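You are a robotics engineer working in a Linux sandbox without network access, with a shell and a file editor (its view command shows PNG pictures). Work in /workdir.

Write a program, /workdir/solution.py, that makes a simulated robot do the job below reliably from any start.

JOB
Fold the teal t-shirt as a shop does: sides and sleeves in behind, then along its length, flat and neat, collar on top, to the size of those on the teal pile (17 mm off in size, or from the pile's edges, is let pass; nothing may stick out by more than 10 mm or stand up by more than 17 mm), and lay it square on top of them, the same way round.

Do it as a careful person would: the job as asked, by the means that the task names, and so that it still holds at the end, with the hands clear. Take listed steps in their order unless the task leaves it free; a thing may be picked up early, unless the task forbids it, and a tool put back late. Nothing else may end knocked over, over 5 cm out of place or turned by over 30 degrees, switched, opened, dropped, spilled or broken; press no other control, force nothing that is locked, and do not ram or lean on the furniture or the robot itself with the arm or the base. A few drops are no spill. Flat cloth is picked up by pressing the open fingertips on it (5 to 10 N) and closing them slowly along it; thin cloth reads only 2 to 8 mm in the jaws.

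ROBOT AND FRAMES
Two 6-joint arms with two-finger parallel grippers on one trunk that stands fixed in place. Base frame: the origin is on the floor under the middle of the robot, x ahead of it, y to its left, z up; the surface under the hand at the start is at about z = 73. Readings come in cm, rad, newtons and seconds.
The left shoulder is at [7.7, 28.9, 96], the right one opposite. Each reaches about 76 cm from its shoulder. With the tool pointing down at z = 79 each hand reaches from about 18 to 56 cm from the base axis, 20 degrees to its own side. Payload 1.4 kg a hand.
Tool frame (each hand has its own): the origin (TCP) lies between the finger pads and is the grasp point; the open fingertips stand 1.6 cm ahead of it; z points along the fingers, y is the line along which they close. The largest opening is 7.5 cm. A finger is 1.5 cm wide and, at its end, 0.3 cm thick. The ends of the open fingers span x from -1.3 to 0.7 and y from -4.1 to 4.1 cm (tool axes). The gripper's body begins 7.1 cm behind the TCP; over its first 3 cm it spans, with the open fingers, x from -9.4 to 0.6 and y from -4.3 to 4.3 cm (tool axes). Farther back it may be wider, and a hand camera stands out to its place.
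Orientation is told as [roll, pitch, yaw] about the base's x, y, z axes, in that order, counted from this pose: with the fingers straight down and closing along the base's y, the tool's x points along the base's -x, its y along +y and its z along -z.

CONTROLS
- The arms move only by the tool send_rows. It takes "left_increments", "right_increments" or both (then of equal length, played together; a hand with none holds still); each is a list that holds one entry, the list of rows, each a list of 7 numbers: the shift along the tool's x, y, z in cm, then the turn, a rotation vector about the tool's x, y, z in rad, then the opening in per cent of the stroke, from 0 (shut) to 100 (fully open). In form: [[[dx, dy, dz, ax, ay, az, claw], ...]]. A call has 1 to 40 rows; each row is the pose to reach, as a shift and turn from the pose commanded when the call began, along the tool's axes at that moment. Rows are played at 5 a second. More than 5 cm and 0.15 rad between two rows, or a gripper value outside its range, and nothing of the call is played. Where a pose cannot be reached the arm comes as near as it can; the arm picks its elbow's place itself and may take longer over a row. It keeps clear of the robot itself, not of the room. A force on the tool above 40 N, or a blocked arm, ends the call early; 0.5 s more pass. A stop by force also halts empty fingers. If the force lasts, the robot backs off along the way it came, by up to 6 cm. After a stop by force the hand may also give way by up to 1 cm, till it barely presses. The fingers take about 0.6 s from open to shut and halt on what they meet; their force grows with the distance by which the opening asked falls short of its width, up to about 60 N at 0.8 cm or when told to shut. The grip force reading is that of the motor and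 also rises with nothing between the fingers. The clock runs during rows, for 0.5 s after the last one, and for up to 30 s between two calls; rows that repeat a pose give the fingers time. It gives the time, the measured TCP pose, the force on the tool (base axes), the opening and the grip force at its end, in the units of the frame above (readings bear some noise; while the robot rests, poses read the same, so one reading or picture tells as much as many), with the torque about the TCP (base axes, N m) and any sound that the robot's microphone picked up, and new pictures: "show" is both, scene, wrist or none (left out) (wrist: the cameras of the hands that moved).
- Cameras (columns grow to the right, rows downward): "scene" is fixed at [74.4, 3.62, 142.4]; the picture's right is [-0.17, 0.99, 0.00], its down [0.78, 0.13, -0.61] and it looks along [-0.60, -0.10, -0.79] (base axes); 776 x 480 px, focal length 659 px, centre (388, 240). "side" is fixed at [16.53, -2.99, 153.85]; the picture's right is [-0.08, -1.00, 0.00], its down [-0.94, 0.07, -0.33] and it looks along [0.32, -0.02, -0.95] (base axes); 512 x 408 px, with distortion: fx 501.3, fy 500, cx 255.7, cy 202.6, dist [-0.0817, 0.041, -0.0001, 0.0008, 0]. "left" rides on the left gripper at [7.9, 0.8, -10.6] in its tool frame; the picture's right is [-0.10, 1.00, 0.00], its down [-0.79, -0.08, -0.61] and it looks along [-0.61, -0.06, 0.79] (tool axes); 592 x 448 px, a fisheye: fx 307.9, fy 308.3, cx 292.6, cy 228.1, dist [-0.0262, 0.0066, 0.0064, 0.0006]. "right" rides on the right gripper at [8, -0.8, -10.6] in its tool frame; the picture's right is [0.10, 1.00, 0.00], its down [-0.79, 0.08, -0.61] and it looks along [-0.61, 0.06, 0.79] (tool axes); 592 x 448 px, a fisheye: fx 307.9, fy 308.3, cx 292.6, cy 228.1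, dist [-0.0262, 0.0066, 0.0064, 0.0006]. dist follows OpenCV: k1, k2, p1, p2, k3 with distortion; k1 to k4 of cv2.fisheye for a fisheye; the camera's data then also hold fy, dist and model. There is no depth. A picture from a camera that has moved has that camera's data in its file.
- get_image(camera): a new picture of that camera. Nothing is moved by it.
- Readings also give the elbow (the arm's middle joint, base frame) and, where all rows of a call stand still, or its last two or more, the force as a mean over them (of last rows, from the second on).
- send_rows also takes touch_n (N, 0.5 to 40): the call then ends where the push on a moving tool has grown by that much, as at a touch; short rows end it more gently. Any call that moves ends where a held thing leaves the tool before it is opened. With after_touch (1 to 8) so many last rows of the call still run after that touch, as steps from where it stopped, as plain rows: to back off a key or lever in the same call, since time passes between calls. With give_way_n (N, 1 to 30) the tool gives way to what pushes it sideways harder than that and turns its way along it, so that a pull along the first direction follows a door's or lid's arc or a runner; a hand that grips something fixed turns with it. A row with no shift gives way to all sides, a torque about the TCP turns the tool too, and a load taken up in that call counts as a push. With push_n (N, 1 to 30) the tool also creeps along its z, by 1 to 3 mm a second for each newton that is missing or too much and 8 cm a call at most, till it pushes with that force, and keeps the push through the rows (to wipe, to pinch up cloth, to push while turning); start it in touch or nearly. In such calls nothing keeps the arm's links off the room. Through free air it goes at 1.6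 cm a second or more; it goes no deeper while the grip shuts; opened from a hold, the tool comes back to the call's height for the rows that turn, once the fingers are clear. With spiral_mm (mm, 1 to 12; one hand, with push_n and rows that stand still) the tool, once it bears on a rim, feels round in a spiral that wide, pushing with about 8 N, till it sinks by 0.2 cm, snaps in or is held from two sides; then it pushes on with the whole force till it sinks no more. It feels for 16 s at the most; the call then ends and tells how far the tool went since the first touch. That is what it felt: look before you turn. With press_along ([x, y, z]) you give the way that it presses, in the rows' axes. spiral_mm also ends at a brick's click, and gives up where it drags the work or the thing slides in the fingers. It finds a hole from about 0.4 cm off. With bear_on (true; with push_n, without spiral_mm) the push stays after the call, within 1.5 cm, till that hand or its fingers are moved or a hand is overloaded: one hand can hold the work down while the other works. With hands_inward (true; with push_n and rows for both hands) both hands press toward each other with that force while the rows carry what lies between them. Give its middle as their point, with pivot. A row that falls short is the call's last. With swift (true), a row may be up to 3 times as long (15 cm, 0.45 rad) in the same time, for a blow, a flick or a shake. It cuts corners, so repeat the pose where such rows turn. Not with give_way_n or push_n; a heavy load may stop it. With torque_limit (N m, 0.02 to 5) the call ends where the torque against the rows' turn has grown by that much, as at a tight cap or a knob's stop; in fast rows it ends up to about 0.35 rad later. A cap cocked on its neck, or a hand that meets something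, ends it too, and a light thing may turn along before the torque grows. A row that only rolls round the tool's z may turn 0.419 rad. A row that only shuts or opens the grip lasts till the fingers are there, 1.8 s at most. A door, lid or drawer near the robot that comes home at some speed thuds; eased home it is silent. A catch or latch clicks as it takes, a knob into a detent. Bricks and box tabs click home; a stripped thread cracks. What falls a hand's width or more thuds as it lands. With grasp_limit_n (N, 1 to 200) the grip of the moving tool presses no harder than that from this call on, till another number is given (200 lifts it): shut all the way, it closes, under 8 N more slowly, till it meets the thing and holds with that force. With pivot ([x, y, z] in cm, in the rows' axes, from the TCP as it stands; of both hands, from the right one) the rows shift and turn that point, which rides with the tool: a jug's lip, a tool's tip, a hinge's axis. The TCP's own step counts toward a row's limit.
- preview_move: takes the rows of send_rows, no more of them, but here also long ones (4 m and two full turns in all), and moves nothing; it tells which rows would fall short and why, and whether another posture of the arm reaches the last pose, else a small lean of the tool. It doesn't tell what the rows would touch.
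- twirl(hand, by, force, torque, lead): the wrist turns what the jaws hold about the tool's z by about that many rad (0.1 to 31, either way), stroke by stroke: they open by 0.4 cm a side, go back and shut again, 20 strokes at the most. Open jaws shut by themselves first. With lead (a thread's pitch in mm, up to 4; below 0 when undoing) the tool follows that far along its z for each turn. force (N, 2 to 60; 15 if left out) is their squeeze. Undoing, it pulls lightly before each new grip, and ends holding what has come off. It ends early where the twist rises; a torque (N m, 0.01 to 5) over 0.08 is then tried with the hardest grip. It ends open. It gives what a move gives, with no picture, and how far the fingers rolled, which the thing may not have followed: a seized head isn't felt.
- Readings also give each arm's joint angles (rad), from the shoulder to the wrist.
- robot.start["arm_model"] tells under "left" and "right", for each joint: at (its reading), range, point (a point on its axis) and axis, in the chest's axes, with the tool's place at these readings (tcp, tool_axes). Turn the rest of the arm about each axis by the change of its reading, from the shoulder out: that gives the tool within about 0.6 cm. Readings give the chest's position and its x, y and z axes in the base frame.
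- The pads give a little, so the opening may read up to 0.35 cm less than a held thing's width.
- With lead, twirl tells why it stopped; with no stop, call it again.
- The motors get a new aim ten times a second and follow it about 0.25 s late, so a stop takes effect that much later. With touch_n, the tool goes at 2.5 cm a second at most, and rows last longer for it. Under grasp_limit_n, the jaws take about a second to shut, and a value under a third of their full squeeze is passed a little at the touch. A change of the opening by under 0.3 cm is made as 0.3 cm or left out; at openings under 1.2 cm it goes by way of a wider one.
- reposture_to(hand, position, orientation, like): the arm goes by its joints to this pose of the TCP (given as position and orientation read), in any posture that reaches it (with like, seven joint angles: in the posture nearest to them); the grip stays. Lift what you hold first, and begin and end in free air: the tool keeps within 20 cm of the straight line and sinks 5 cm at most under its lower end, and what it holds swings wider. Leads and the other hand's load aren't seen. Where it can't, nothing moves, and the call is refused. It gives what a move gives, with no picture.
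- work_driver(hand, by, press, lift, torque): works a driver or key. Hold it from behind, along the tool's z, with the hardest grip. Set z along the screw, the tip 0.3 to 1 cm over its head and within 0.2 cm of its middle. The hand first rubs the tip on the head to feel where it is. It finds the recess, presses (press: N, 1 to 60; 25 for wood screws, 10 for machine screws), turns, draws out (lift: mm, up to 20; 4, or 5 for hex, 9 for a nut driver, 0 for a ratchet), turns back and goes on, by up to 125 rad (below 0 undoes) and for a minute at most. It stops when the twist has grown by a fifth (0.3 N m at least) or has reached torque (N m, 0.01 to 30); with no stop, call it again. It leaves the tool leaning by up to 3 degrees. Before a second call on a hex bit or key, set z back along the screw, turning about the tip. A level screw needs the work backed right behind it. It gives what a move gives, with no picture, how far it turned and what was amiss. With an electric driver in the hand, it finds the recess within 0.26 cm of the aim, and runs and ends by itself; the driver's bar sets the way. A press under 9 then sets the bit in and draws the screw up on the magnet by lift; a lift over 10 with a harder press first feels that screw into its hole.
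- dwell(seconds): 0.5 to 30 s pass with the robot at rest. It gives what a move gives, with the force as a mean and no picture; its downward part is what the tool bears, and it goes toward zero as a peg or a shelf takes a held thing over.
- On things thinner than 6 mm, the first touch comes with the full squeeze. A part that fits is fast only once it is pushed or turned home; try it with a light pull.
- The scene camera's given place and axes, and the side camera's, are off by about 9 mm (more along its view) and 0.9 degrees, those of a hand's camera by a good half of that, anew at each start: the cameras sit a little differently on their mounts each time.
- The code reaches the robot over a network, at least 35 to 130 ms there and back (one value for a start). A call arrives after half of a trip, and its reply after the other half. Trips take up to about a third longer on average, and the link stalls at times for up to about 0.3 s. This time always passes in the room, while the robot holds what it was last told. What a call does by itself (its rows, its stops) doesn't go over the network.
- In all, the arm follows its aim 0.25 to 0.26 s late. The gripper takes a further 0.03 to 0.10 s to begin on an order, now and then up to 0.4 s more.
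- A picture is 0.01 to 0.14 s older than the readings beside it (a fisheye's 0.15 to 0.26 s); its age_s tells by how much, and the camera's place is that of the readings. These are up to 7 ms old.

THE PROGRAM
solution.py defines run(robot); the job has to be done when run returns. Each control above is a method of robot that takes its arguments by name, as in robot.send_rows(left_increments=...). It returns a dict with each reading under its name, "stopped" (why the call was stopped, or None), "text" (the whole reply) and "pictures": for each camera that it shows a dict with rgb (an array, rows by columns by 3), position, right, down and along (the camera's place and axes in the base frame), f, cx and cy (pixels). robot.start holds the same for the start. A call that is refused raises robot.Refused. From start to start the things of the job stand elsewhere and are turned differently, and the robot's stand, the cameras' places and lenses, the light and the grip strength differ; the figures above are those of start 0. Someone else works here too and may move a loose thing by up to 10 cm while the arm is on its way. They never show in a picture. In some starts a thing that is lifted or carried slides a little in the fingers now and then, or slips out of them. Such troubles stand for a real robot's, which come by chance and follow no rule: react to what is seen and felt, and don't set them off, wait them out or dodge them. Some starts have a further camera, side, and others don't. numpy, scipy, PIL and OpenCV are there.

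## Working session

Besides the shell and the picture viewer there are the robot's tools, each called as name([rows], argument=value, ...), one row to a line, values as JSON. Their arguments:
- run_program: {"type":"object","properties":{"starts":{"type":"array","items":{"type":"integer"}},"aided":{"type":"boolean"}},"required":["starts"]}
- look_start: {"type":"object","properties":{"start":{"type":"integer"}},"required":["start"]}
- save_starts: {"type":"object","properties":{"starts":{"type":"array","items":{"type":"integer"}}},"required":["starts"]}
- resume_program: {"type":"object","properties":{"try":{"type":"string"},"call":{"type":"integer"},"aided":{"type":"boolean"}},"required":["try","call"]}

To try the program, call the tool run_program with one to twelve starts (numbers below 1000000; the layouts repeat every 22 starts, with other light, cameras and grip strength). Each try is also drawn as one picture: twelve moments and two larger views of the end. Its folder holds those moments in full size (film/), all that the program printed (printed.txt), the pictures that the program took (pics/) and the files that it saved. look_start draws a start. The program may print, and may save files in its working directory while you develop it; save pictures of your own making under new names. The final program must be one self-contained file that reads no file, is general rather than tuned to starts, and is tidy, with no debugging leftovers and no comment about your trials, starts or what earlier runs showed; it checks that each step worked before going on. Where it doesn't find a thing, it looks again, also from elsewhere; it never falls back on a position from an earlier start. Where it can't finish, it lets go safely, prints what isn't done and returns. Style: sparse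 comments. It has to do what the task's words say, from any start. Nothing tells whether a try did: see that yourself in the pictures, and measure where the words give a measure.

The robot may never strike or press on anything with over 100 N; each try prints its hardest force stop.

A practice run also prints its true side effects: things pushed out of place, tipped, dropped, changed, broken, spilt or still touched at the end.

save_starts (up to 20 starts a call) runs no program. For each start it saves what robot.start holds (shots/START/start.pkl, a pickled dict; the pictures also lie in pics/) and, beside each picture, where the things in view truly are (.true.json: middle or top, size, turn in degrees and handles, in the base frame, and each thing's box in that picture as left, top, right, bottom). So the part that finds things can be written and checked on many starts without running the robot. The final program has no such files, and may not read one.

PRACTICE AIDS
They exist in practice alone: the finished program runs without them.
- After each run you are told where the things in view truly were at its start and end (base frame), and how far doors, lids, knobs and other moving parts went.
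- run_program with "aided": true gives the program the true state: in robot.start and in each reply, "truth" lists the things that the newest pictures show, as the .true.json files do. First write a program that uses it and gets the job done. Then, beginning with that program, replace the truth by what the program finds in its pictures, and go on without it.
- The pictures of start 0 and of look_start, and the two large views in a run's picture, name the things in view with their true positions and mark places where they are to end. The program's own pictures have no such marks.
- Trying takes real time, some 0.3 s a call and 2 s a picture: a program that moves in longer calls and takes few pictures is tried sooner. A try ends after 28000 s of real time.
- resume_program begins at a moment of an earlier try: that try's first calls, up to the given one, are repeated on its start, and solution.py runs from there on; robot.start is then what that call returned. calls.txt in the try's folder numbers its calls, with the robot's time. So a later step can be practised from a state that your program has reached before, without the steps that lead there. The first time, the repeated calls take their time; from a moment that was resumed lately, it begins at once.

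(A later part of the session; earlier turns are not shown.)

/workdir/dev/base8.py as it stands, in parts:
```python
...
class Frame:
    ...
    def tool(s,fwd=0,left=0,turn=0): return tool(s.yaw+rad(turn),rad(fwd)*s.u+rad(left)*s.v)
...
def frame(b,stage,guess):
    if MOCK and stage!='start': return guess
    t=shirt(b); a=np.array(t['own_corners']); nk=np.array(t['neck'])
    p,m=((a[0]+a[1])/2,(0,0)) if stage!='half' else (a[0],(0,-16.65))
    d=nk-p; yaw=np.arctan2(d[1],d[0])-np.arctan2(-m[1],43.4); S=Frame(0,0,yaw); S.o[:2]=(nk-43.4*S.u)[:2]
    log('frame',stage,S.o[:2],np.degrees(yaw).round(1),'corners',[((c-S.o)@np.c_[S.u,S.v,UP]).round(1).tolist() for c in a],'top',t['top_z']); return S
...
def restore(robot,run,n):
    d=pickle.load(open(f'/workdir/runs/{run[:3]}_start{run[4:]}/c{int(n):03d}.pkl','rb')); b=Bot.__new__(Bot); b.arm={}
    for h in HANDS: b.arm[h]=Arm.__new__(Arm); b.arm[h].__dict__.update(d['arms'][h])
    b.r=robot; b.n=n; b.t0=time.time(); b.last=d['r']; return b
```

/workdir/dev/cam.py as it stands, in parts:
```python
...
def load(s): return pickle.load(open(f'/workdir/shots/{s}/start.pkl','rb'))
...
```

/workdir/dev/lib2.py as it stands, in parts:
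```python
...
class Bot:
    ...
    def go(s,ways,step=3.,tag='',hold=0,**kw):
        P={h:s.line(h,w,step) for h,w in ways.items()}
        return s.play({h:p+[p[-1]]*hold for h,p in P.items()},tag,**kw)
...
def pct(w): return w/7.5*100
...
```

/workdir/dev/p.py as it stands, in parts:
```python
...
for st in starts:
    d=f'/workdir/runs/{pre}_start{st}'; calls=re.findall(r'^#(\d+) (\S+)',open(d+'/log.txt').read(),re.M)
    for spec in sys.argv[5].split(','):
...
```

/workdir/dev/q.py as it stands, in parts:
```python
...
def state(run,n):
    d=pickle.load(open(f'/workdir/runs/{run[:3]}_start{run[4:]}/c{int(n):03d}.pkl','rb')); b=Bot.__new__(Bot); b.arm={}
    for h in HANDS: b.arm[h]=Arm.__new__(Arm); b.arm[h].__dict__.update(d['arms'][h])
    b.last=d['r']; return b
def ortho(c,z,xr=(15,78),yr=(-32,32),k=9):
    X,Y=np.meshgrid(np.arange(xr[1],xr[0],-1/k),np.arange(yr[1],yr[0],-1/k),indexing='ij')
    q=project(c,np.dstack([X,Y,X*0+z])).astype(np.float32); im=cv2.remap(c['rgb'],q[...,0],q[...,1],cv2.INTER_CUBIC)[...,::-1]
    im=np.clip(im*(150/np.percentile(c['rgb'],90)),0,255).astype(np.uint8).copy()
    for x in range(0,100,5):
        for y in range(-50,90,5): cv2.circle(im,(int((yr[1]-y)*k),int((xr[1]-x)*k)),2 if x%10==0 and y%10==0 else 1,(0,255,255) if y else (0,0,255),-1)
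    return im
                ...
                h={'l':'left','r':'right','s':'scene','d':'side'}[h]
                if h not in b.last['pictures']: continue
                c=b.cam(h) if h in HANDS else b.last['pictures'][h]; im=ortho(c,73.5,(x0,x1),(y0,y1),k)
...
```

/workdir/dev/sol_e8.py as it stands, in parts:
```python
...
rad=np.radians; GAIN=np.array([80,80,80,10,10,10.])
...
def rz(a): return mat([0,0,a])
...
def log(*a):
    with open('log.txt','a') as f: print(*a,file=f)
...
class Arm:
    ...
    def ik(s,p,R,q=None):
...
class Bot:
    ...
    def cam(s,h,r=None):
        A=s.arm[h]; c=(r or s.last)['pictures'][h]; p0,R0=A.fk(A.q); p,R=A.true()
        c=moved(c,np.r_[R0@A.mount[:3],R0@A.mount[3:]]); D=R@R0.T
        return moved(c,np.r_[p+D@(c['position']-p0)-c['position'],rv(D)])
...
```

View /workdir/dev/m.png

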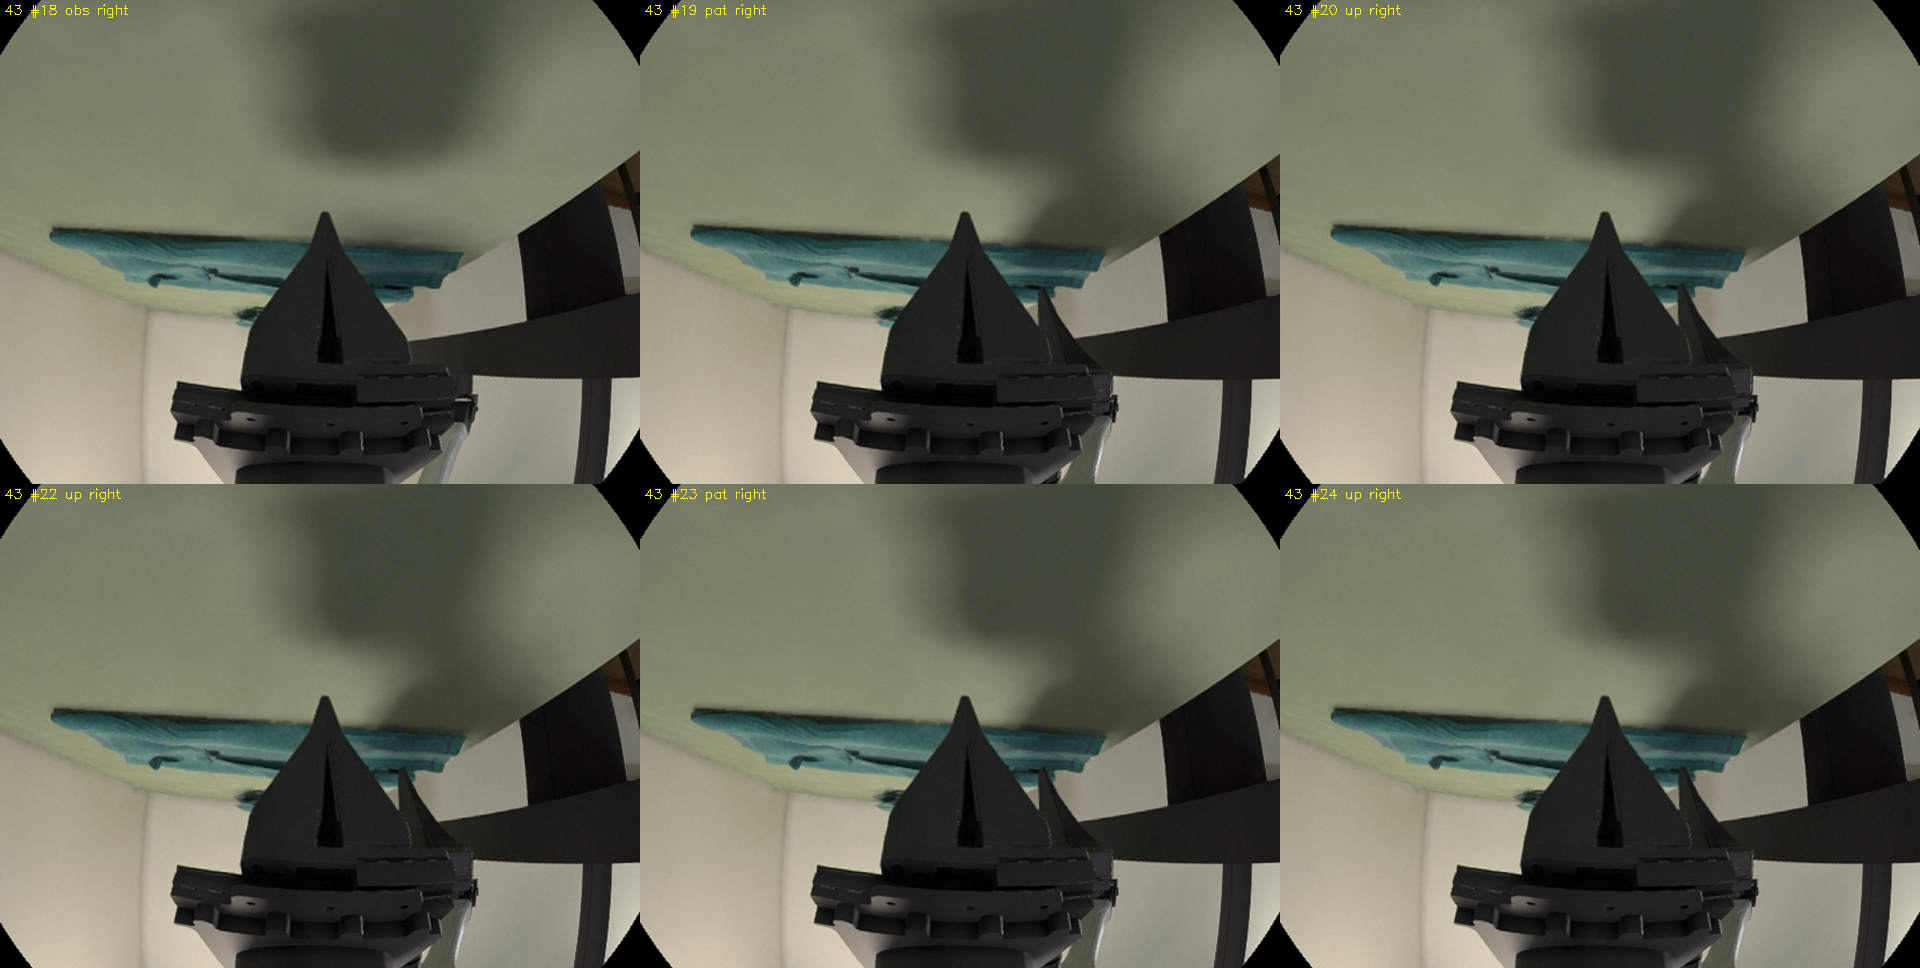

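```bash
cd /workdir; cat > dev/x1.py <<'E'

def job(robot):
    b=restore(robot,'010_43',17); S=frame(b,'strip',None); h='right'
    obs=lambda: b.go({h:[(S(8,-14,10),S.tool(0,-25,90),100),(S(8,-14,3.5),None,None)]},step=4,tag='obs',hold=2,show='wrist')
    obs()
    for us,v,F in(((3,10),-7,10),((3,10),-7,25),((33,),0,15)):
        for u in us:
            R=S.tool(-25*(u>20),-5,90*(u<20))
            b.go({h:[(S(u,v,7),R,pct(3.5))]},step=4,tag='above')
            b.go({h:[(S(u,v,0.9),None,None),(None,None,None,F)]},step=1.5,tag='pat',hold=2,show='wrist')
            b.go({h:[(S(u,v,3),None,None),(S(u,v,8),None,None)]},step=2,tag='up',show='wrist')
        obs()
E
cat dev/lib2.py dev/base8.py dev/x1.py > solution.py
```

```text
(no output)
```

resume_program(try="010_start43", call=17, aided=true)

```text
start 43: the program ran to its end; ended at 105 s after 19 calls; force stops 0; side effects: none; picture: runs/012_start43/film.png
truly, at the start (base frame, cm): teal t-shirt middle [51.2, -4.0, 73.2], its own corners (two of the hem, then the upper outer ends) [[29.2, -22.1, 73.2], [27.0, 11.2, 73.2], [61.0, 22.0, 73.3], [64.3, -28.4, 73.3]], the middle of its top edge [71.4, -2.7, 73.2], 100% lying open; folded teal t-shirt middle [45.2, 46.9, 76.1], turned -111.0 degrees; folded teal t-shirt middle [45.8, 46.2, 74.0], turned -113.0 degrees
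truly, at the end (base frame, cm): teal t-shirt middle [49.0, -0.9, 73.7], its own corners (two of the hem, then the upper outer ends) [[26.6, -5.1, 75.2], [26.4, 4.0, 74.8], [59.5, -3.6, 74.7], [60.3, 2.4, 75.8]], the middle of its top edge [69.0, -0.8, 73.2], 55% lying open; folded teal t-shirt middle [45.2, 46.9, 76.1], turned -111.0 degrees; folded teal t-shirt middle [45.8, 46.2, 74.0], turned -113.0 degrees
```

```bash
cd /workdir; cut -c1-170 runs/012_start43/log.txt | grep -A2 'pat\|obs' | grep -v '^--'; python3 dev/p.py 2 900 012 43 obs:0,obs:1,obs:2,obs:3 r 0,100,592,330
```

```text
#18 obs t=67.2 real=5 
    r [ 33.26 -14.74  75.92] err [-0.37 -0.21 -0.58] [-0.4  0.5 -0. ] F [0.8, -1.0, 3.4] w 7.49 g 0.1
    T [[26.7, -4.9, 75.4], [26.5, 3.9, 74.8], [59.6, -3.5, 74.8], [60.4, 2.5, 75.8]] [69.1, -0.7, 73.2] top 76.0
#20 pat t=70.8 real=16 
    r [28.   -7.81 73.34] err [-0.67 -0.3  -0.56] [-0.9  0.9 -0.7] F [-0.8, 1.9, 13.8] w 3.33 g 1.4
    T [[26.5, -5.0, 75.0], [26.5, 4.0, 74.8], [59.6, -3.5, 74.8], [60.4, 2.5, 75.8]] [69.1, -0.7, 73.2] top 76.0
#23 pat t=75.8 real=35 
    r [35.24 -7.84 73.26] err [-0.42 -0.3  -0.64] [-0.6  0.6  0.4] F [0.4, 1.2, 13.3] w 3.51 g 0.1
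    T [[26.7, -5.0, 75.3], [26.5, 4.0, 74.8], [59.5, -3.5, 74.8], [60.3, 2.5, 75.8]] [69.0, -0.8, 73.2] top 76.0
#25 obs t=79.6 real=47 
    r [ 32.95 -14.76  75.91] err [-0.69 -0.23 -0.59] [-0.4  0.8  0. ] F [-0.2, 1.4, 3.4] w 7.49 g 0.1
    T [[26.7, -4.9, 75.3], [26.5, 4.0, 74.8], [59.5, -3.5, 74.8], [60.3, 2.5, 75.8]] [69.0, -0.8, 73.2] top 76.0
#27 pat t=83.3 real=58 
    r [27.73 -7.98 73.08] err [-0.94 -0.47 -0.82] [-1.1  1.3 -0.1] F [-1.4, 0.6, 26.9] w 3.35 g 2.8
    T [[26.5, -5.2, 74.8], [26.5, 4.0, 74.8], [59.5, -3.5, 74.8], [60.3, 2.5, 75.8]] [69.0, -0.8, 73.2] top 76.0
#30 pat t=88.7 real=84 
    r [35.01 -8.01 73.  ] err [-0.66 -0.46 -0.9 ] [-0.8  1.   0.3] F [-2.2, -0.2, 26.1] w 3.51 g 0.1
    T [[26.7, -5.2, 75.2], [26.5, 4.0, 74.8], [59.5, -3.6, 74.8], [60.3, 2.5, 75.8]] [69.0, -0.8, 73.2] top 76.0
#32 obs t=92.5 real=97 
    r [ 33.04 -14.67  75.93] err [-0.6  -0.14 -0.57] [-0.5  0.6 -0.1] F [0.3, 1.6, 3.0] w 7.49 g 0.1
    T [[26.6, -5.1, 75.2], [26.4, 4.0, 74.8], [59.5, -3.6, 74.8], [60.3, 2.5, 75.8]] [69.0, -0.8, 73.2] top 76.0
#34 pat t=98.9 real=109 
    r [58.11 -0.99 73.5 ] err [-0.59 -0.34 -0.4 ] [-0.9  1.3  0.3] F [-4.0, -1.2, 20.2] w 3.38 g 0.0
    T [[26.6, -5.1, 75.2], [26.5, 4.0, 74.8], [59.4, -3.4, 73.6], [60.0, 1.9, 76.0]] [69.0, -0.8, 73.2] top 76.0
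#36 obs t=105.0 real=122 
    r [ 33.08 -14.64  75.95] err [-0.55 -0.1  -0.55] [-0.7  0.7  0.2] F [-0.3, 2.0, 4.0] w 7.49 g 0.1
    T [[26.6, -5.1, 75.2], [26.4, 4.0, 74.8], [59.5, -3.6, 74.7], [60.3, 2.4, 75.8]] [69.0, -0.8, 73.2] top 76.0
```

View /workdir/dev/m.png

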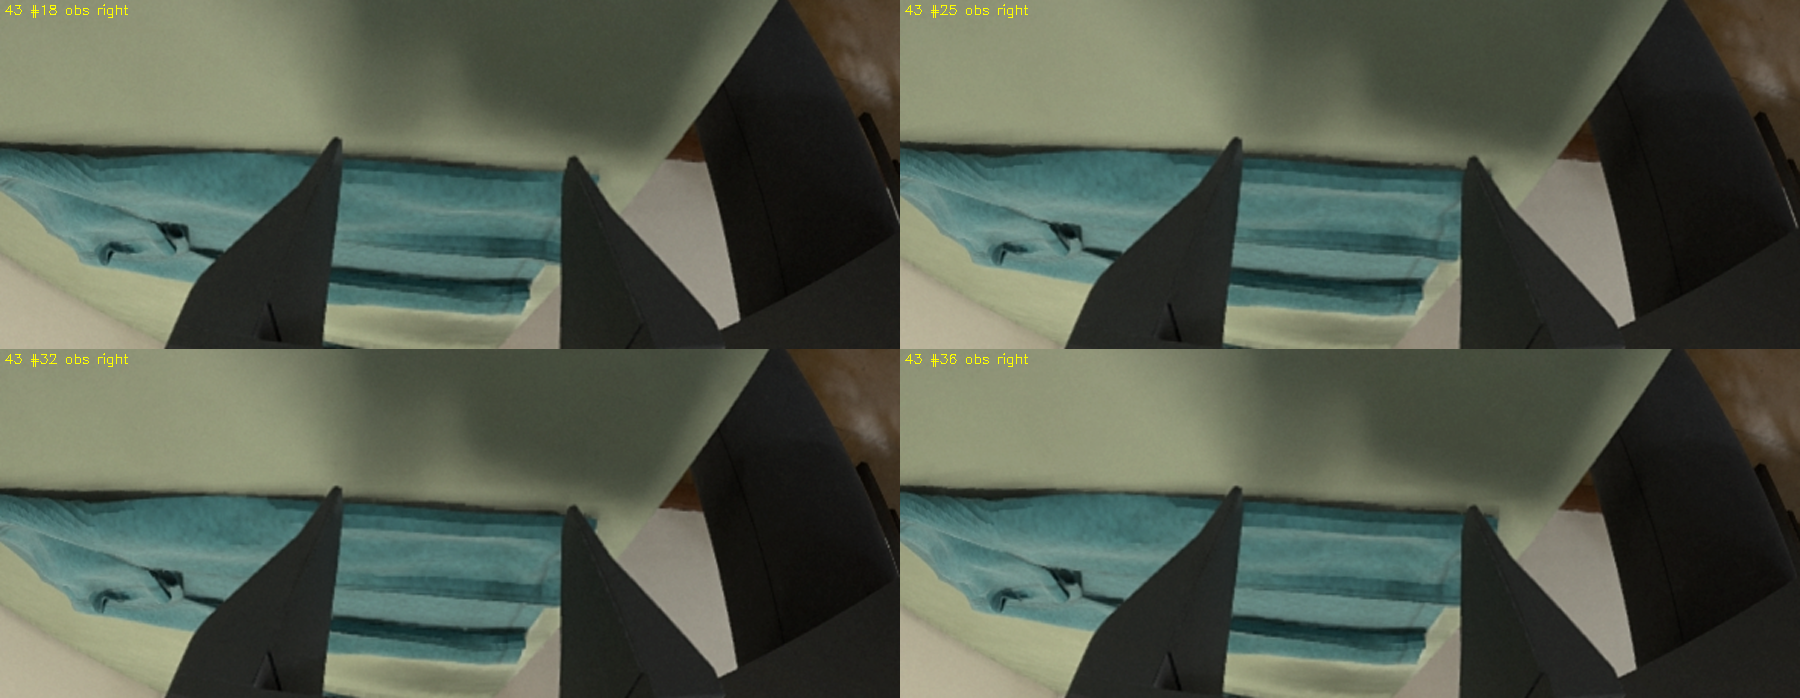

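```bash
cd /workdir; python3 - <<'E'
import pickle,glob,numpy as np
np.set_printoptions(precision=1,suppress=True,linewidth=200)
for st in (32,43,25,73,100):
    f=sorted(glob.glob(f'runs/010_start{st}/c*.pkl'))[-1]; d=pickle.load(open(f,'rb')); T=d['r']['truth']
    if st==32:
        for t in T: print(t)
    pile=max([t for t in T if 'folded' in t['name']],key=lambda t:t['centre'][2]); t=[t for t in T if t['name']=='teal t-shirt'][0]
    a=np.radians(pile['yaw']+90); M=np.array([[np.cos(a),-np.sin(a),0],[np.sin(a),np.cos(a),0],[0,0,1]]); o=np.r_[pile['centre'][:2],77.2]
    print(st,'centre',(np.array(t['centre'])-o)@M,'corners',((np.array(t['corners'])-o[:len(t['corners'][0])])@M[:len(t['corners'][0]),:len(t['corners'][0])]).round(1).tolist(),'neck',(np.array(t['neck'])-o)@M,'top',t['top_z']-77.2,t.get('lies_open'))
E
python3 dev/p.py 4 480 010 all look l 120,30,480,330
```

```text
{'name': 'teal t-shirt', 'centre': [40.6, 59.1, 79.1], 'corners': [[49.9, 67.2, 78.2], [31.3, 67.7, 79.5], [32.8, 50.5, 80.6], [51.6, 52.5, 79.1]], 'top_z': 82.1, 'own_corners': [[49.3, 65.0, 77.4], [48.8, 56.1, 78.0], [44.7, 63.2, 80.1], [44.0, 54.0, 79.3]], 'lies_open': 0.25, 'neck': [51.0, 58.6, 79.2]}
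{'name': 'folded teal t-shirt', 'centre': [40.6, 59.8, 76.1], 'size': [18.9, 22.9, 2.1], 'yaw': -88.0, 'tilt': 0, 'foot_top_z': [75.1, 77.2]}
{'name': 'folded teal t-shirt', 'centre': [41.7, 59.1, 74.0], 'size': [18.9, 22.9, 2.1], 'yaw': -91.0, 'tilt': 0, 'foot_top_z': [72.8, 75.2]}
32 centre [-0.  -0.7  1.9] corners [[9.6, 7.1, 1.0], [-9.0, 8.2, 2.3], [-8.1, -9.0, 3.4], [10.7, -7.7, 1.9]] neck [10.4 -1.6  2. ] top 4.8999999999999915 0.25
43 centre [-1.4 -1.   1.8] corners [[-9.4, 8.5, 2.4], [-10.5, -9.6, 2.3], [9.9, -7.8, 0.6], [9.9, 5.6, 0.4]] neck [ 9.8 -1.7  3.7] top 5.3999999999999915 0.25
25 centre [ 1.2 -1.5  1.7] corners [[15.1, 4.5, -1.7], [-6.8, 6.7, 1.7], [-10.9, -6.4, 0.4], [13.0, -7.1, -1.7]] neck [10.2 -0.5  0.1] top 5.200000000000003 0.25
73 centre [-1.3  0.7  1.6] corners [[8.8, 9.7, 0.2], [-8.7, 9.8, 2.3], [-11.3, -6.9, 3.0], [11.0, -6.2, 0.4]] neck [10.7 -1.4  2. ] top 4.599999999999994 0.27
100 centre [-0.6 -3.2  1.7] corners [[6.9, 5.4, 0.5], [-10.3, 4.3, 1.1], [-8.3, -12.2, 0.4], [11.2, -9.0, 0.2]] neck [ 8.8 -7.2  0.5] top 4.799999999999997 0.26
```

View /workdir/dev/m.png

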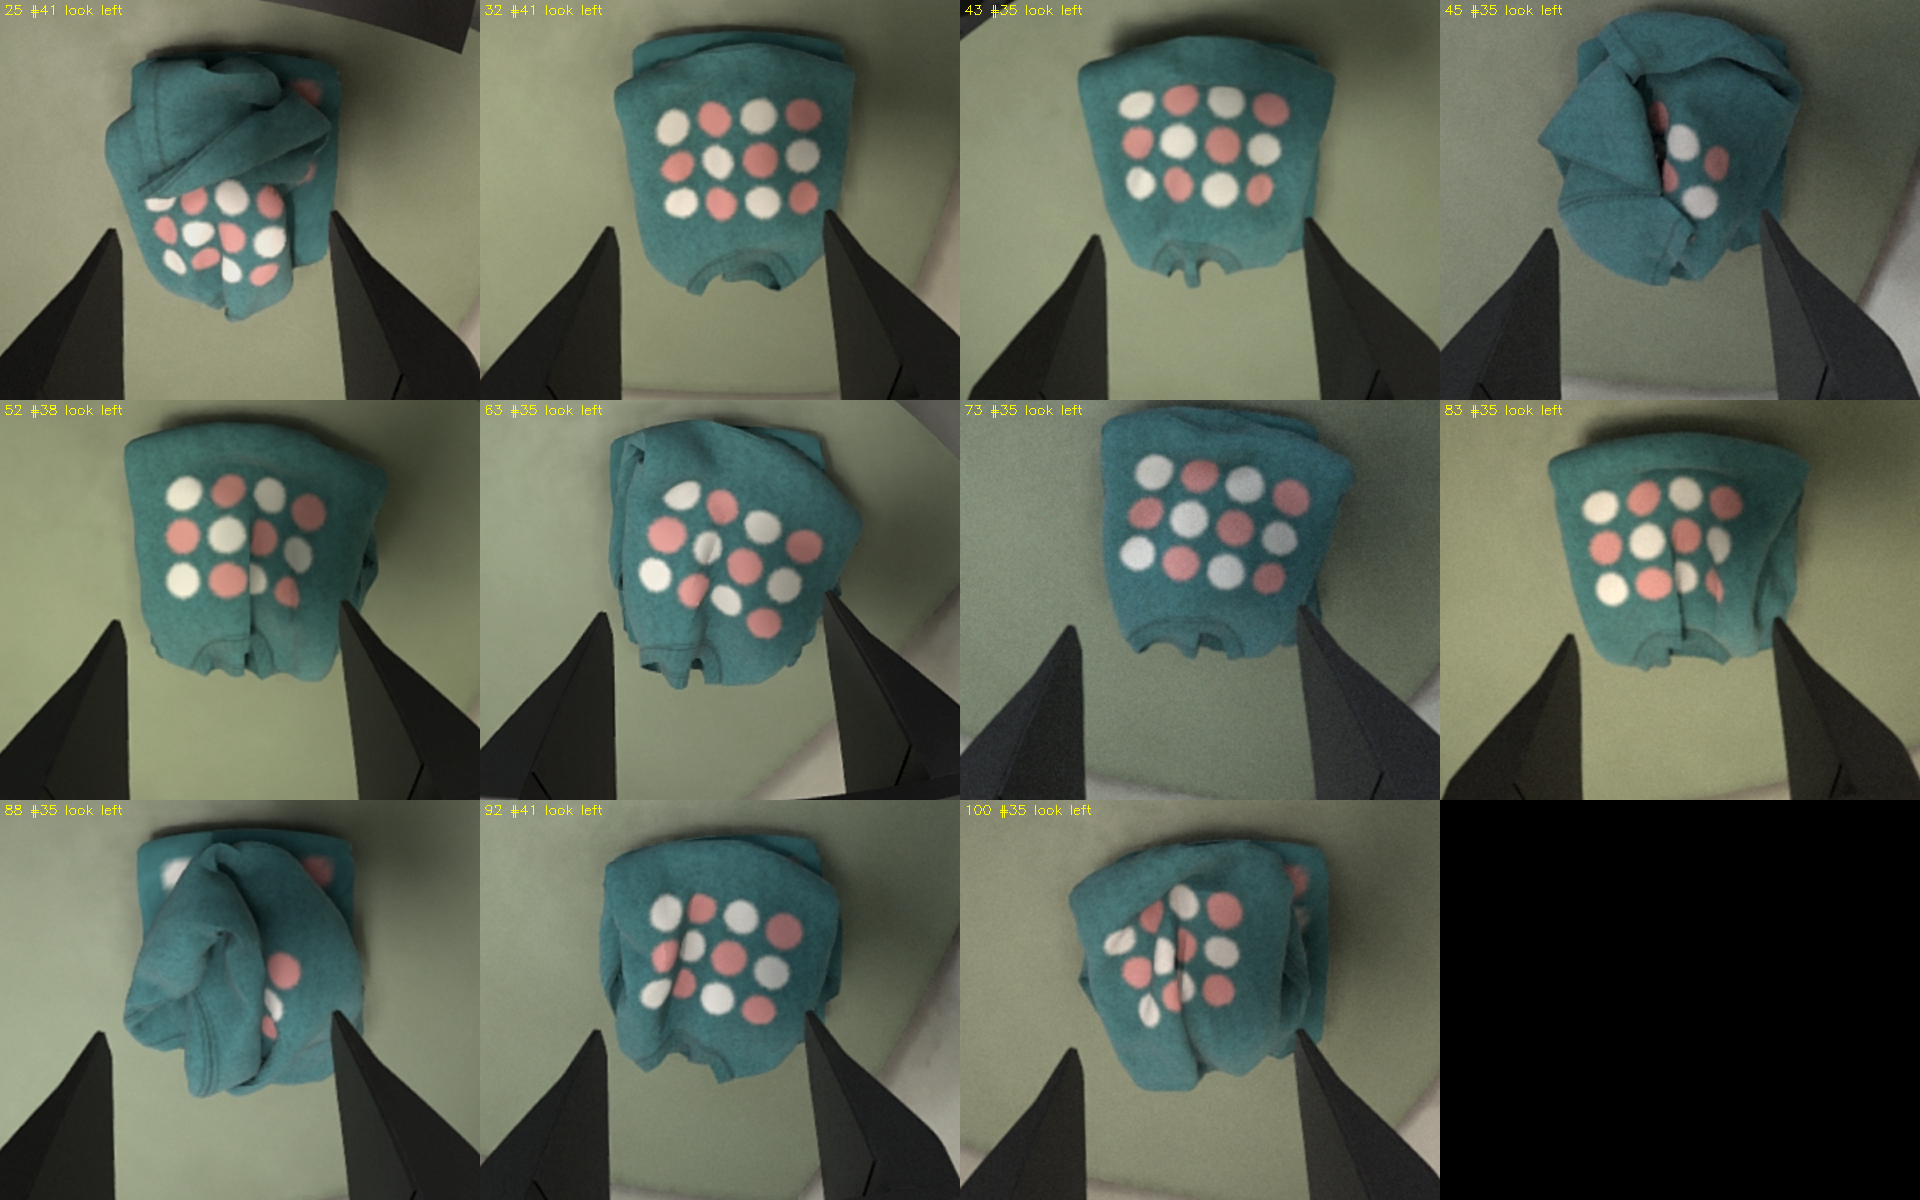

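```bash
cd /workdir; python3 - <<'E'
import sys; sys.path.insert(0,'dev')
from q import *
import re,glob
ims=[]
for st in (32,43,73,52,83,92,63,100,25,45,88):
    d=f'runs/010_start{st}'; calls=re.findall(r'^#(\d+) (\S+)',open(d+'/log.txt').read(),re.M); hs=[int(n) for n,t in calls if t=='home']
    col=[]
    for n in hs[-2:]:
        b=state(f'010_{st}',n); im=ortho(b.cam('left'),74.5,(22,75),(-14,14),6); cv2.putText(im,str(st),(4,14),0,0.5,(0,255,255),1); col.append(im)
    n=[int(n) for n,t in calls if t=='up'][-1]; b=state(f'010_{st}',n); im=b.last['pictures']['left']['rgb'][:330,130:420,::-1]; im=np.clip(im*(150/np.percentile(im,90)),0,255).astype(np.uint8)
    col.append(cv2.resize(im,(col[0].shape[1],200)))
    ims.append(np.vstack(col))
cv2.imwrite('dev/m.png',np.hstack(ims))
E
```

```text
(no output)
```

View /workdir/dev/m.png

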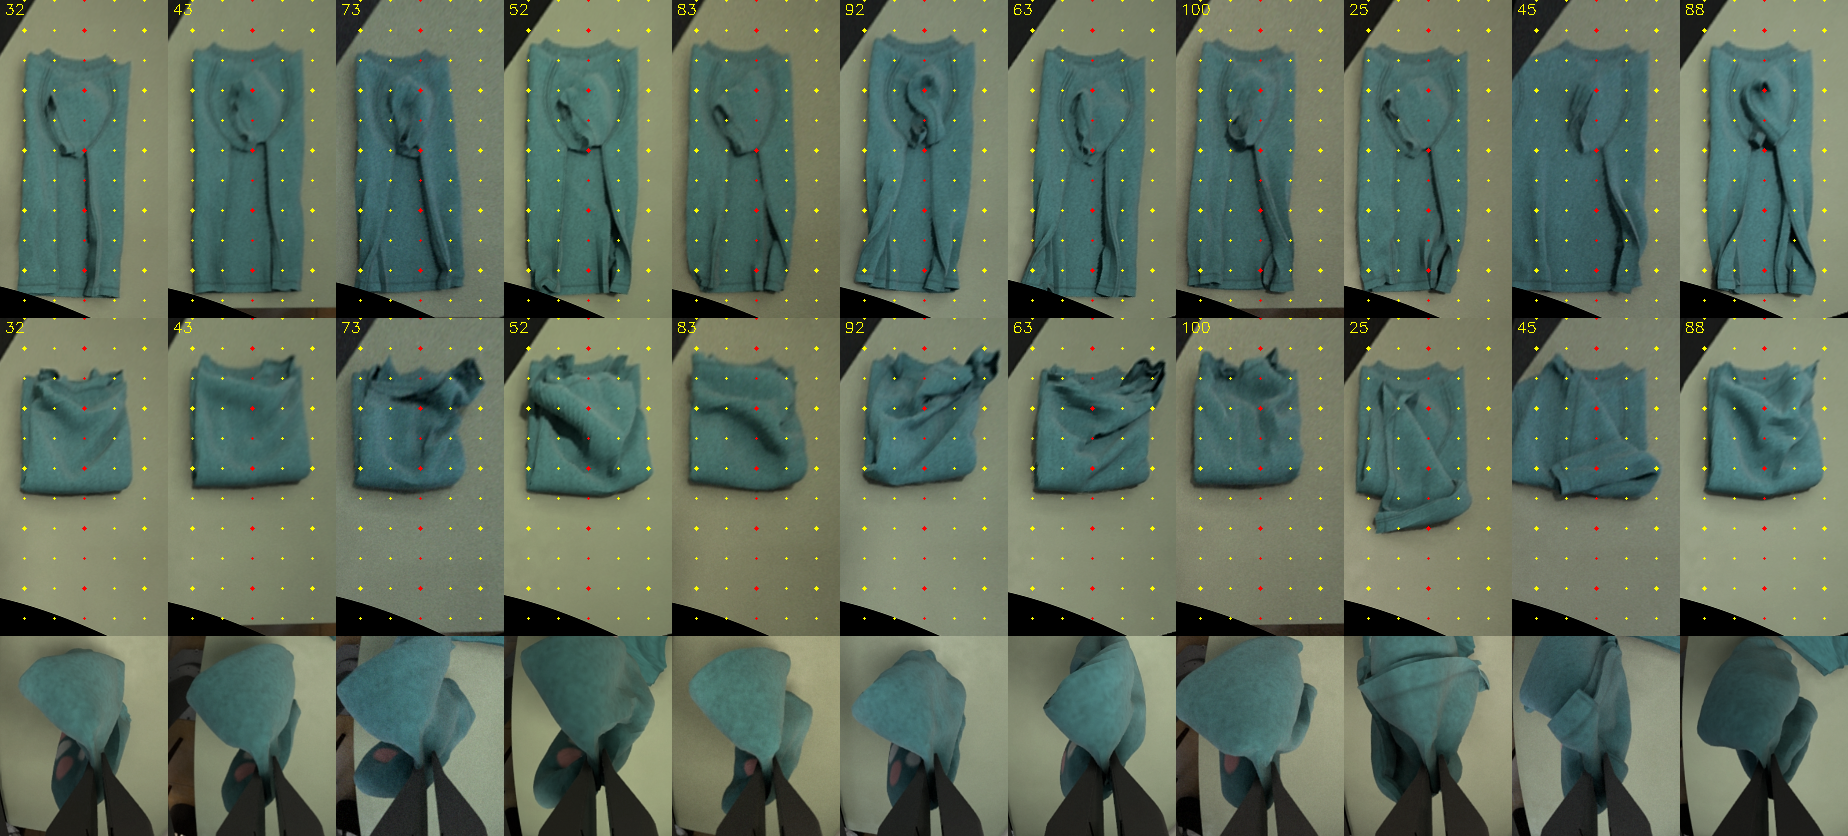

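```bash
cd /workdir; for s in 32 43 73 52 83 92; do echo $s $(grep -A2 ' lift' runs/010_start$s/log.txt | grep -o ' w [0-9.]*' | tr -d '\n'); done; python3 dev/p.py 6 320 010 43,32,73 above:-2,lift:-2,half,over:-1 l,r 100,20,500,340
```

```text
32 w 0.38 w 0.45 w 0.38 w 0.45 w 0.35 w 0.35 w 0.48
43 w 0.36 w 0.34 w 0.34 w 0.34 w 0.39 w 0.42 w 0.86
73 w 0.34 w 0.22 w 0.44 w 0.32 w 0.52 w 0.46 w 0.72
52 w 0.26 w 0.29 w 0.46 w 0.41 w 0.35 w 0.29 w 0.7
83 w 0.32 w 0.46 w 0.39 w 0.39 w 0.62 w 0.35 w 0.85
92 w 0.32 w 0.38 w 0.4 w 0.35 w 0.27 w 0.9 w 0.59
```

View /workdir/dev/m.png

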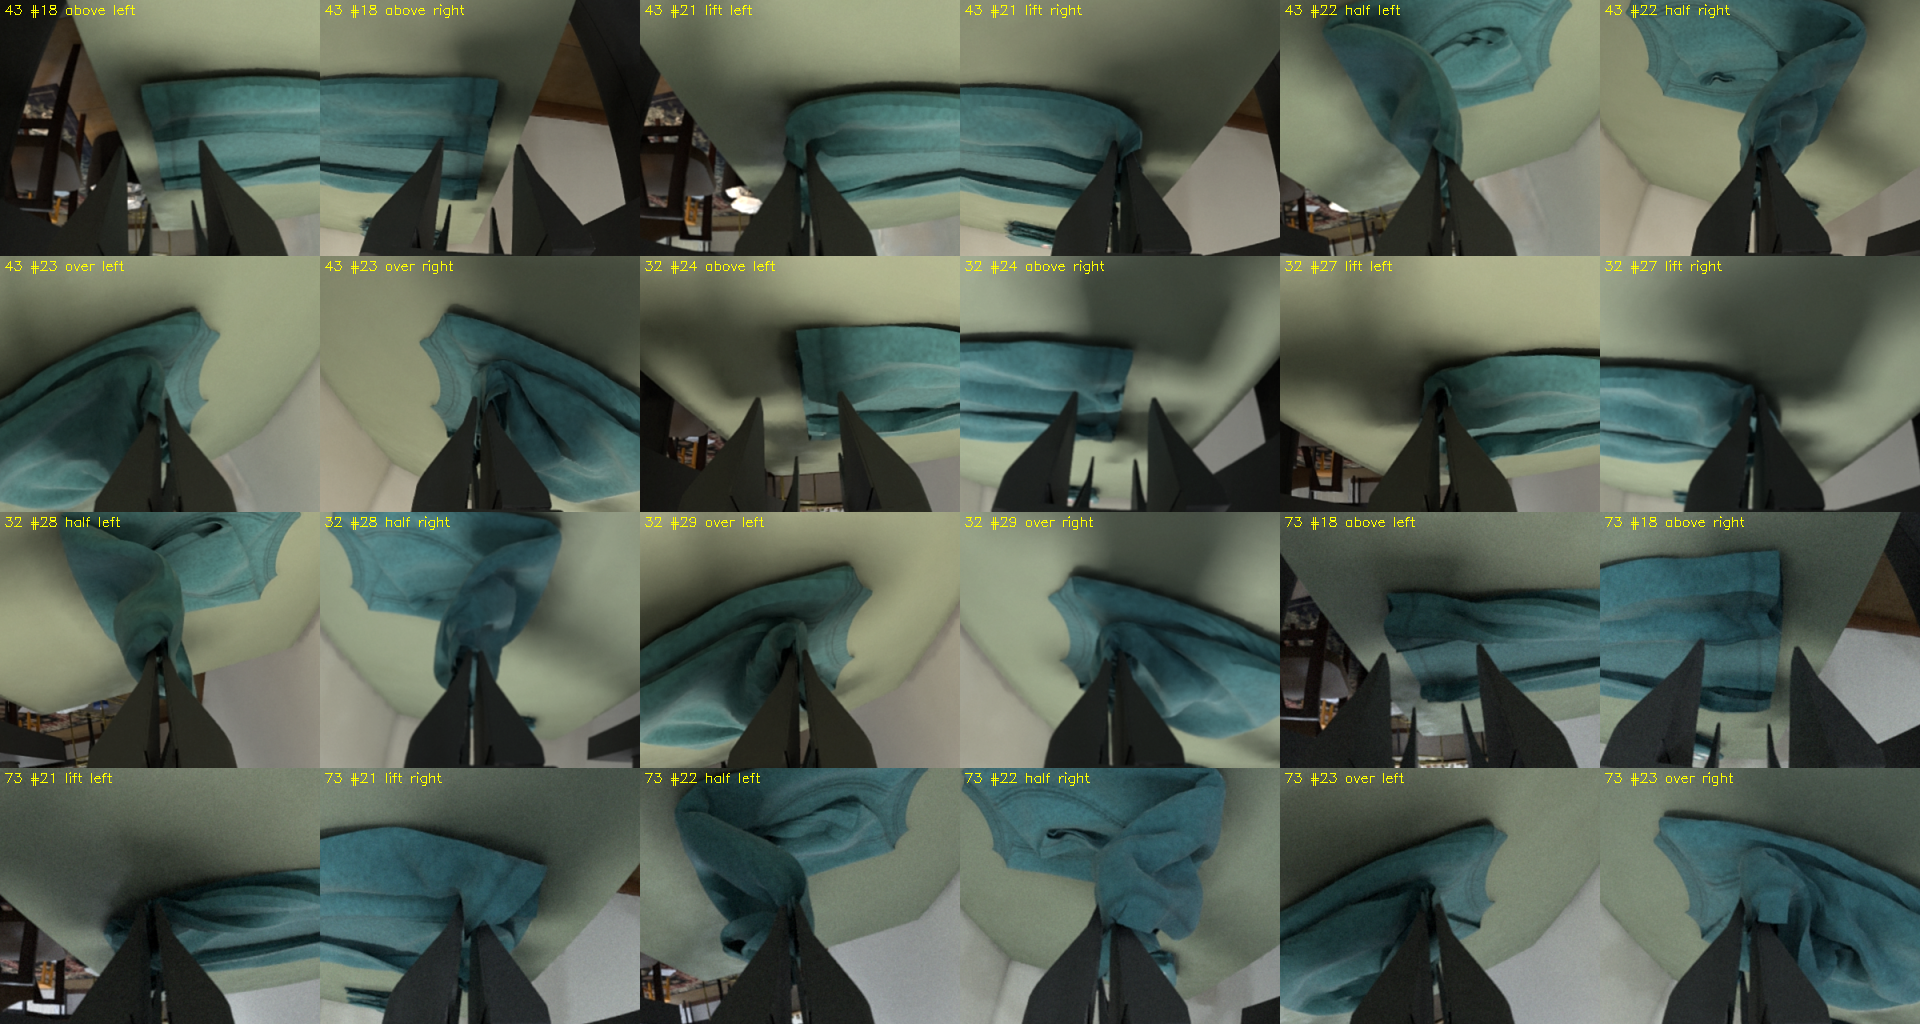

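```bash
cd /workdir; cat dev/mock.py | head -70; cat dev/col.py | head -60
```

```text
import sys,os,pickle,importlib,numpy as np
sys.path.insert(0,'/workdir'); sys.path.insert(0,'/workdir/dev')
from cam import load,truth
import solution as S
from scipy.spatial.transform import Rotation as Rot
import col
from g1 import C,BOX
class Mock:
    class Refused(Exception): pass
    def __init__(s,n):
        s.start=load(n%22); t,p=truth(n%22); s.start['truth']=[t]+p; s.A={h:S.Arm(h,s.start) for h in S.HANDS}; s.r=dict(s.start)
    def send_rows(s,swift=False,show=None,**k):
        L={h:[] for h in S.HANDS}; r=dict(s.r); r['stopped']=None; r['pictures']=s.start['pictures'] if show else {}
        for h,A in s.A.items():
            if h+'_increments' not in k: continue
            rows=np.array(k[h+'_increments'][0]); assert len(rows)<=40 and rows[:,6].min()>=0 and rows[:,6].max()<=100
            full=np.vstack([np.zeros(7),rows]); m=3 if swift else 1
            assert np.linalg.norm(np.diff(full[:,:3],axis=0),axis=1).max()<=5*m
            assert max(np.linalg.norm(S.rv(S.mat(x[3:6]).T@S.mat(y[3:6]))) for x,y in zip(full,full[1:]))<=0.15*m
            p0,R0=A.fk(A.cmd); p0=p0-R0@S.TIP
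            for x in rows:
                R=R0@S.mat(x[3:6]); A.cmd=A.ik(p0+R0@x[:3]+R@S.TIP,R,A.cmd)[0]; L[h].append(col.links(h,A.cmd))
                d=A.cmd-S.SAG-A.q; A.q=A.q+np.sign(d)*np.maximum(abs(d)-S.FRICTION,0)
            p,R=A.fk(A.q)
            if p[2]<73.1: A.q=A.ik(np.r_[p[:2],73.1],R)[0]
            p,R=A.fk(A.q); r[h+'_position']=list(p-R@S.TIP); r[h+'_orientation']=list(Rot.from_matrix(R@S.DOWN).as_euler('xyz'))
            q=np.zeros(7); q[S.JOINTS]=A.q; r[h+'_joint angles']=list(q); r[h+'_width']=max(0.3,rows[-1,6]*0.075); n=len(rows)
        L={h:np.array(L[h] or [col.links(h,A.cmd)]) for h,A in s.A.items()}; G=col.gap(L['left'],L['right'],C); S.log(f"gap {G.min():.1f} at {G.argmin()}/{len(G)} stand {min(col.stand(l,C,BOX).min() for l in L.values()):.1f}")
        r['t']=r['t']+n*0.2+0.6; s.r=r; return r
if __name__=='__main__':
    n=int(sys.argv[1]); d=f'/tmp/mock/x_start{n}'; os.makedirs(d,exist_ok=True); os.chdir(d)
    if os.path.exists('log.txt'): os.remove('log.txt')
    S.Bot.locate=lambda *a,**k: None; S.pickle.dump=lambda *a: None
    S.MOCK=True; S.run(Mock(n)); T=open('log.txt').read().split('\n'); g=''
    for l in T:
        if l.startswith('gap'): g=l
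        elif l.startswith('#'): print(l.split(' real')[0],g)
        elif not l.startswith('    '): print(l)
import sys,re; sys.path.insert(0,'/workdir/dev')
from lib2 import *
from cam import load
ARM={h:Arm(h,load(9)) for h in HANDS}
def frames(A,q):
    R=np.eye(3); t=np.zeros(3); out=[]
    for i in range(6):
        Q=mat(A.ax[i]*(q[i]-A.at[i])); t=t+R@(A.pt[i]-Q@A.pt[i]); R=R@Q; T=np.eye(4); T[:3,:3]=R; T[:3,3]=t; out.append(T)
    return np.array(out)
CAN={}
for h,A in ARM.items():
    q,_=A.ik(np.array([45,A.base[1],73.]),tool(0)); M=np.eye(4); M[1,3]=A.base[1]; M[1,1]=1 if h=='left' else -1
    CAN[h]=np.linalg.inv(frames(A,q))@M
def links(h,q): return frames(ARM[h],q)@CAN[h]
LINK=np.array([1,2,2,3,3,4,5,5,5,5])
C0=np.array([[8,0,96,28.7,0,112.4,5],[28.7,0,112.4,33,0,116,4.5],[33,0,116,49.75,0,98.6,4.5],[55,0,91.2,58,0,91.2,4],[50,0,98.6,56,0,97,4],[49.75,0,92,49.75,0,87,4],[50,-4,82.5,50,4,82.5,4.5],[37,0.8,85.2,36,0.8,86,3.5],[45,0,74.5,48,0,80,2],[38,0,86,46,0,85,2.5]],float)
def segs(L,C):
    T=L[...,LINK,:3,:]; return (T@np.c_[C[:,:3],np.ones(len(C))][...,None])[...,0],(T@np.c_[C[:,3:6],np.ones(len(C))][...,None])[...,0]
def gap(La,Lb,C,full=False):
    a,b=segs(La,C); c,d=segs(Lb,C); a,b=a[...,:,None,:],b[...,:,None,:]; c,d=c[...,None,:,:],d[...,None,:,:]
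    u,v,w=b-a,d-c,a-c; dot=lambda x,y:(x*y).sum(-1); A,B,E,Cc,F=dot(u,u),dot(u,v),dot(v,v),dot(u,w),dot(v,w)
    s=np.clip((B*F-Cc*E)/(A*E-B*B+1e-6),0,1); t=np.clip((B*s+F)/(E+1e-9),0,1); s=np.clip((B*t-Cc)/(A+1e-9),0,1)
    D=np.linalg.norm(w+s[...,None]*u-t[...,None]*v,axis=-1)-C[:,6][:,None]-C[:,6][None]
    return D if full else D.min((-1,-2))
def stand(L,C,box):
    a,b=segs(L,C); P=a[...,None,:]+(b-a)[...,None,:]*np.linspace(0,1,4)[:,None]; dx,dz=P[...,0]-box[0],P[...,2]-box[1]
    D=np.hypot(np.maximum(dx,0),np.maximum(dz,0))+np.minimum(np.maximum(dx,dz),0)-C[:,6][:,None]
    return D[...,3:,:].min((-1,-2))
if __name__=='__main__':
    import collections
    B={'arm':[],'body':[]}; FREE=[]; cnt=collections.Counter()
    for s in (9,31,53,8):
        for d in pickle.load(open(f'runs/008_start{s}/D.pkl','rb')):
            m=sorted((int(a),w) for a,w in re.findall(r'\(row (\d+): ([^;]*);',d['text']))
            L=lambda i:[links(h,ARM[h].ik(*d['P'][h][i],ARM[h].at)[0]) for h in HANDS]
            cnt[d['k'],m[0][1] if m else 'free',bool(m and m[0][0]>4)]+=1
            if not m: FREE.append(L(-1)); continue
            i,w=m[0]
            if i>4 and 'other arm' in w: B['arm'].append((L(i-2),L(i-1)))
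            if i>3 and 'body' in w: B['body'].append((L(i-2),L(i-1),s))
    print(cnt); X=np.array(B['arm']); FREE=np.array(FREE); Y=np.array([x[:2] for x in B['body']])
    def res(x):
        C=x[:-2].reshape(-1,7); g=gap(X[:,:,0],X[:,:,1],C); k=np.minimum(stand(Y[:,:,0],C,x[-2:]),stand(Y[:,:,1],C,x[-2:]))
        return np.r_[g.mean(1),k.mean(1),np.minimum(0,gap(FREE[:,0],FREE[:,1],C)),0.25*(C-C0).ravel(),0.3*(x[-2:]-[15,85])]
    x=np.r_[C0.ravel(),15,85]; print(res(x)[:len(X)].mean(),res(x)[:len(X)].std())
    x=least_squares(res,x,loss='soft_l1',f_scale=0.5,max_nfev=40).x; r=res(x)
    print(x[:-2].reshape(-1,7),x[-2:]); print(len(X),np.percentile(r[:len(X)],[1,10,50,90,99]),len(Y),np.percentile(r[len(X):len(X)+len(Y)],[1,10,50,90,99]))
    np.save('dev/caps.npy',x)
    D=gap(X[:,1,0],X[:,1,1],x[:-2].reshape(-1,7),True).reshape(len(X),-1).argmin(1); print(collections.Counter(tuple(sorted(divmod(int(k),10))) for k in D))
```

```bash
cd /workdir; cat > dev/k3.py <<'E'
import sys; sys.path.insert(0,'dev')
from q import *
b=state('010_43',17); A=b.arm['left']; print(np.degrees(A.rng).round().tolist())
for tau in (45,60):
  for yaw in (0,25):
    for p in ((29,9,74),(38,9,92),(50,9,77)):
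        R0=rz(rad(yaw))@tool(0,(0,rad(tau))); row=[]
        q,e=A.ik(np.array(p,float),R0,A.at)
        print(tau,yaw,p,np.degrees(q).round(),round(e,2))
E
python3 dev/k3.py
```

```text
[[-148.0, 173.0], [-88.0, 118.0], [2.0, 175.0], [-88.0, 88.0], [2.0, 178.0], [-118.0, 118.0]]
45 0 (29, 9, 74) [ 17.  36. 136.  -8.  48.  23.] 0.0
45 0 (38, 9, 92) [ 13.  23. 100.  44.  47.  18.] 0.0
45 0 (50, 9, 77) [10. 63. 67. 41. 46. 13.] 0.0
45 25 (29, 9, 74) [ 20.  33. 155. -44.  60.  54.] 0.0
45 25 (38, 9, 92) [ 14.   7. 123.  18.  57.  48.] 0.0
45 25 (50, 9, 77) [10. 48. 99.  2. 55. 44.] 0.0
60 0 (29, 9, 74) [ 12.  45. 137. -21.  32.  22.] 0.0
60 0 (38, 9, 92) [  9.  24. 107.  34.  31.  17.] 0.0
60 0 (50, 9, 77) [ 7. 66. 69. 33. 31. 13.] 0.0
60 25 (29, 9, 74) [ 14.  52. 158. -77.  48.  58.] 0.0
60 25 (38, 9, 92) [ 10.   7. 136.  -8.  45.  54.] 0.0
60 25 (50, 9, 77) [  7.  52. 108. -22.  43.  51.] 0.0
```

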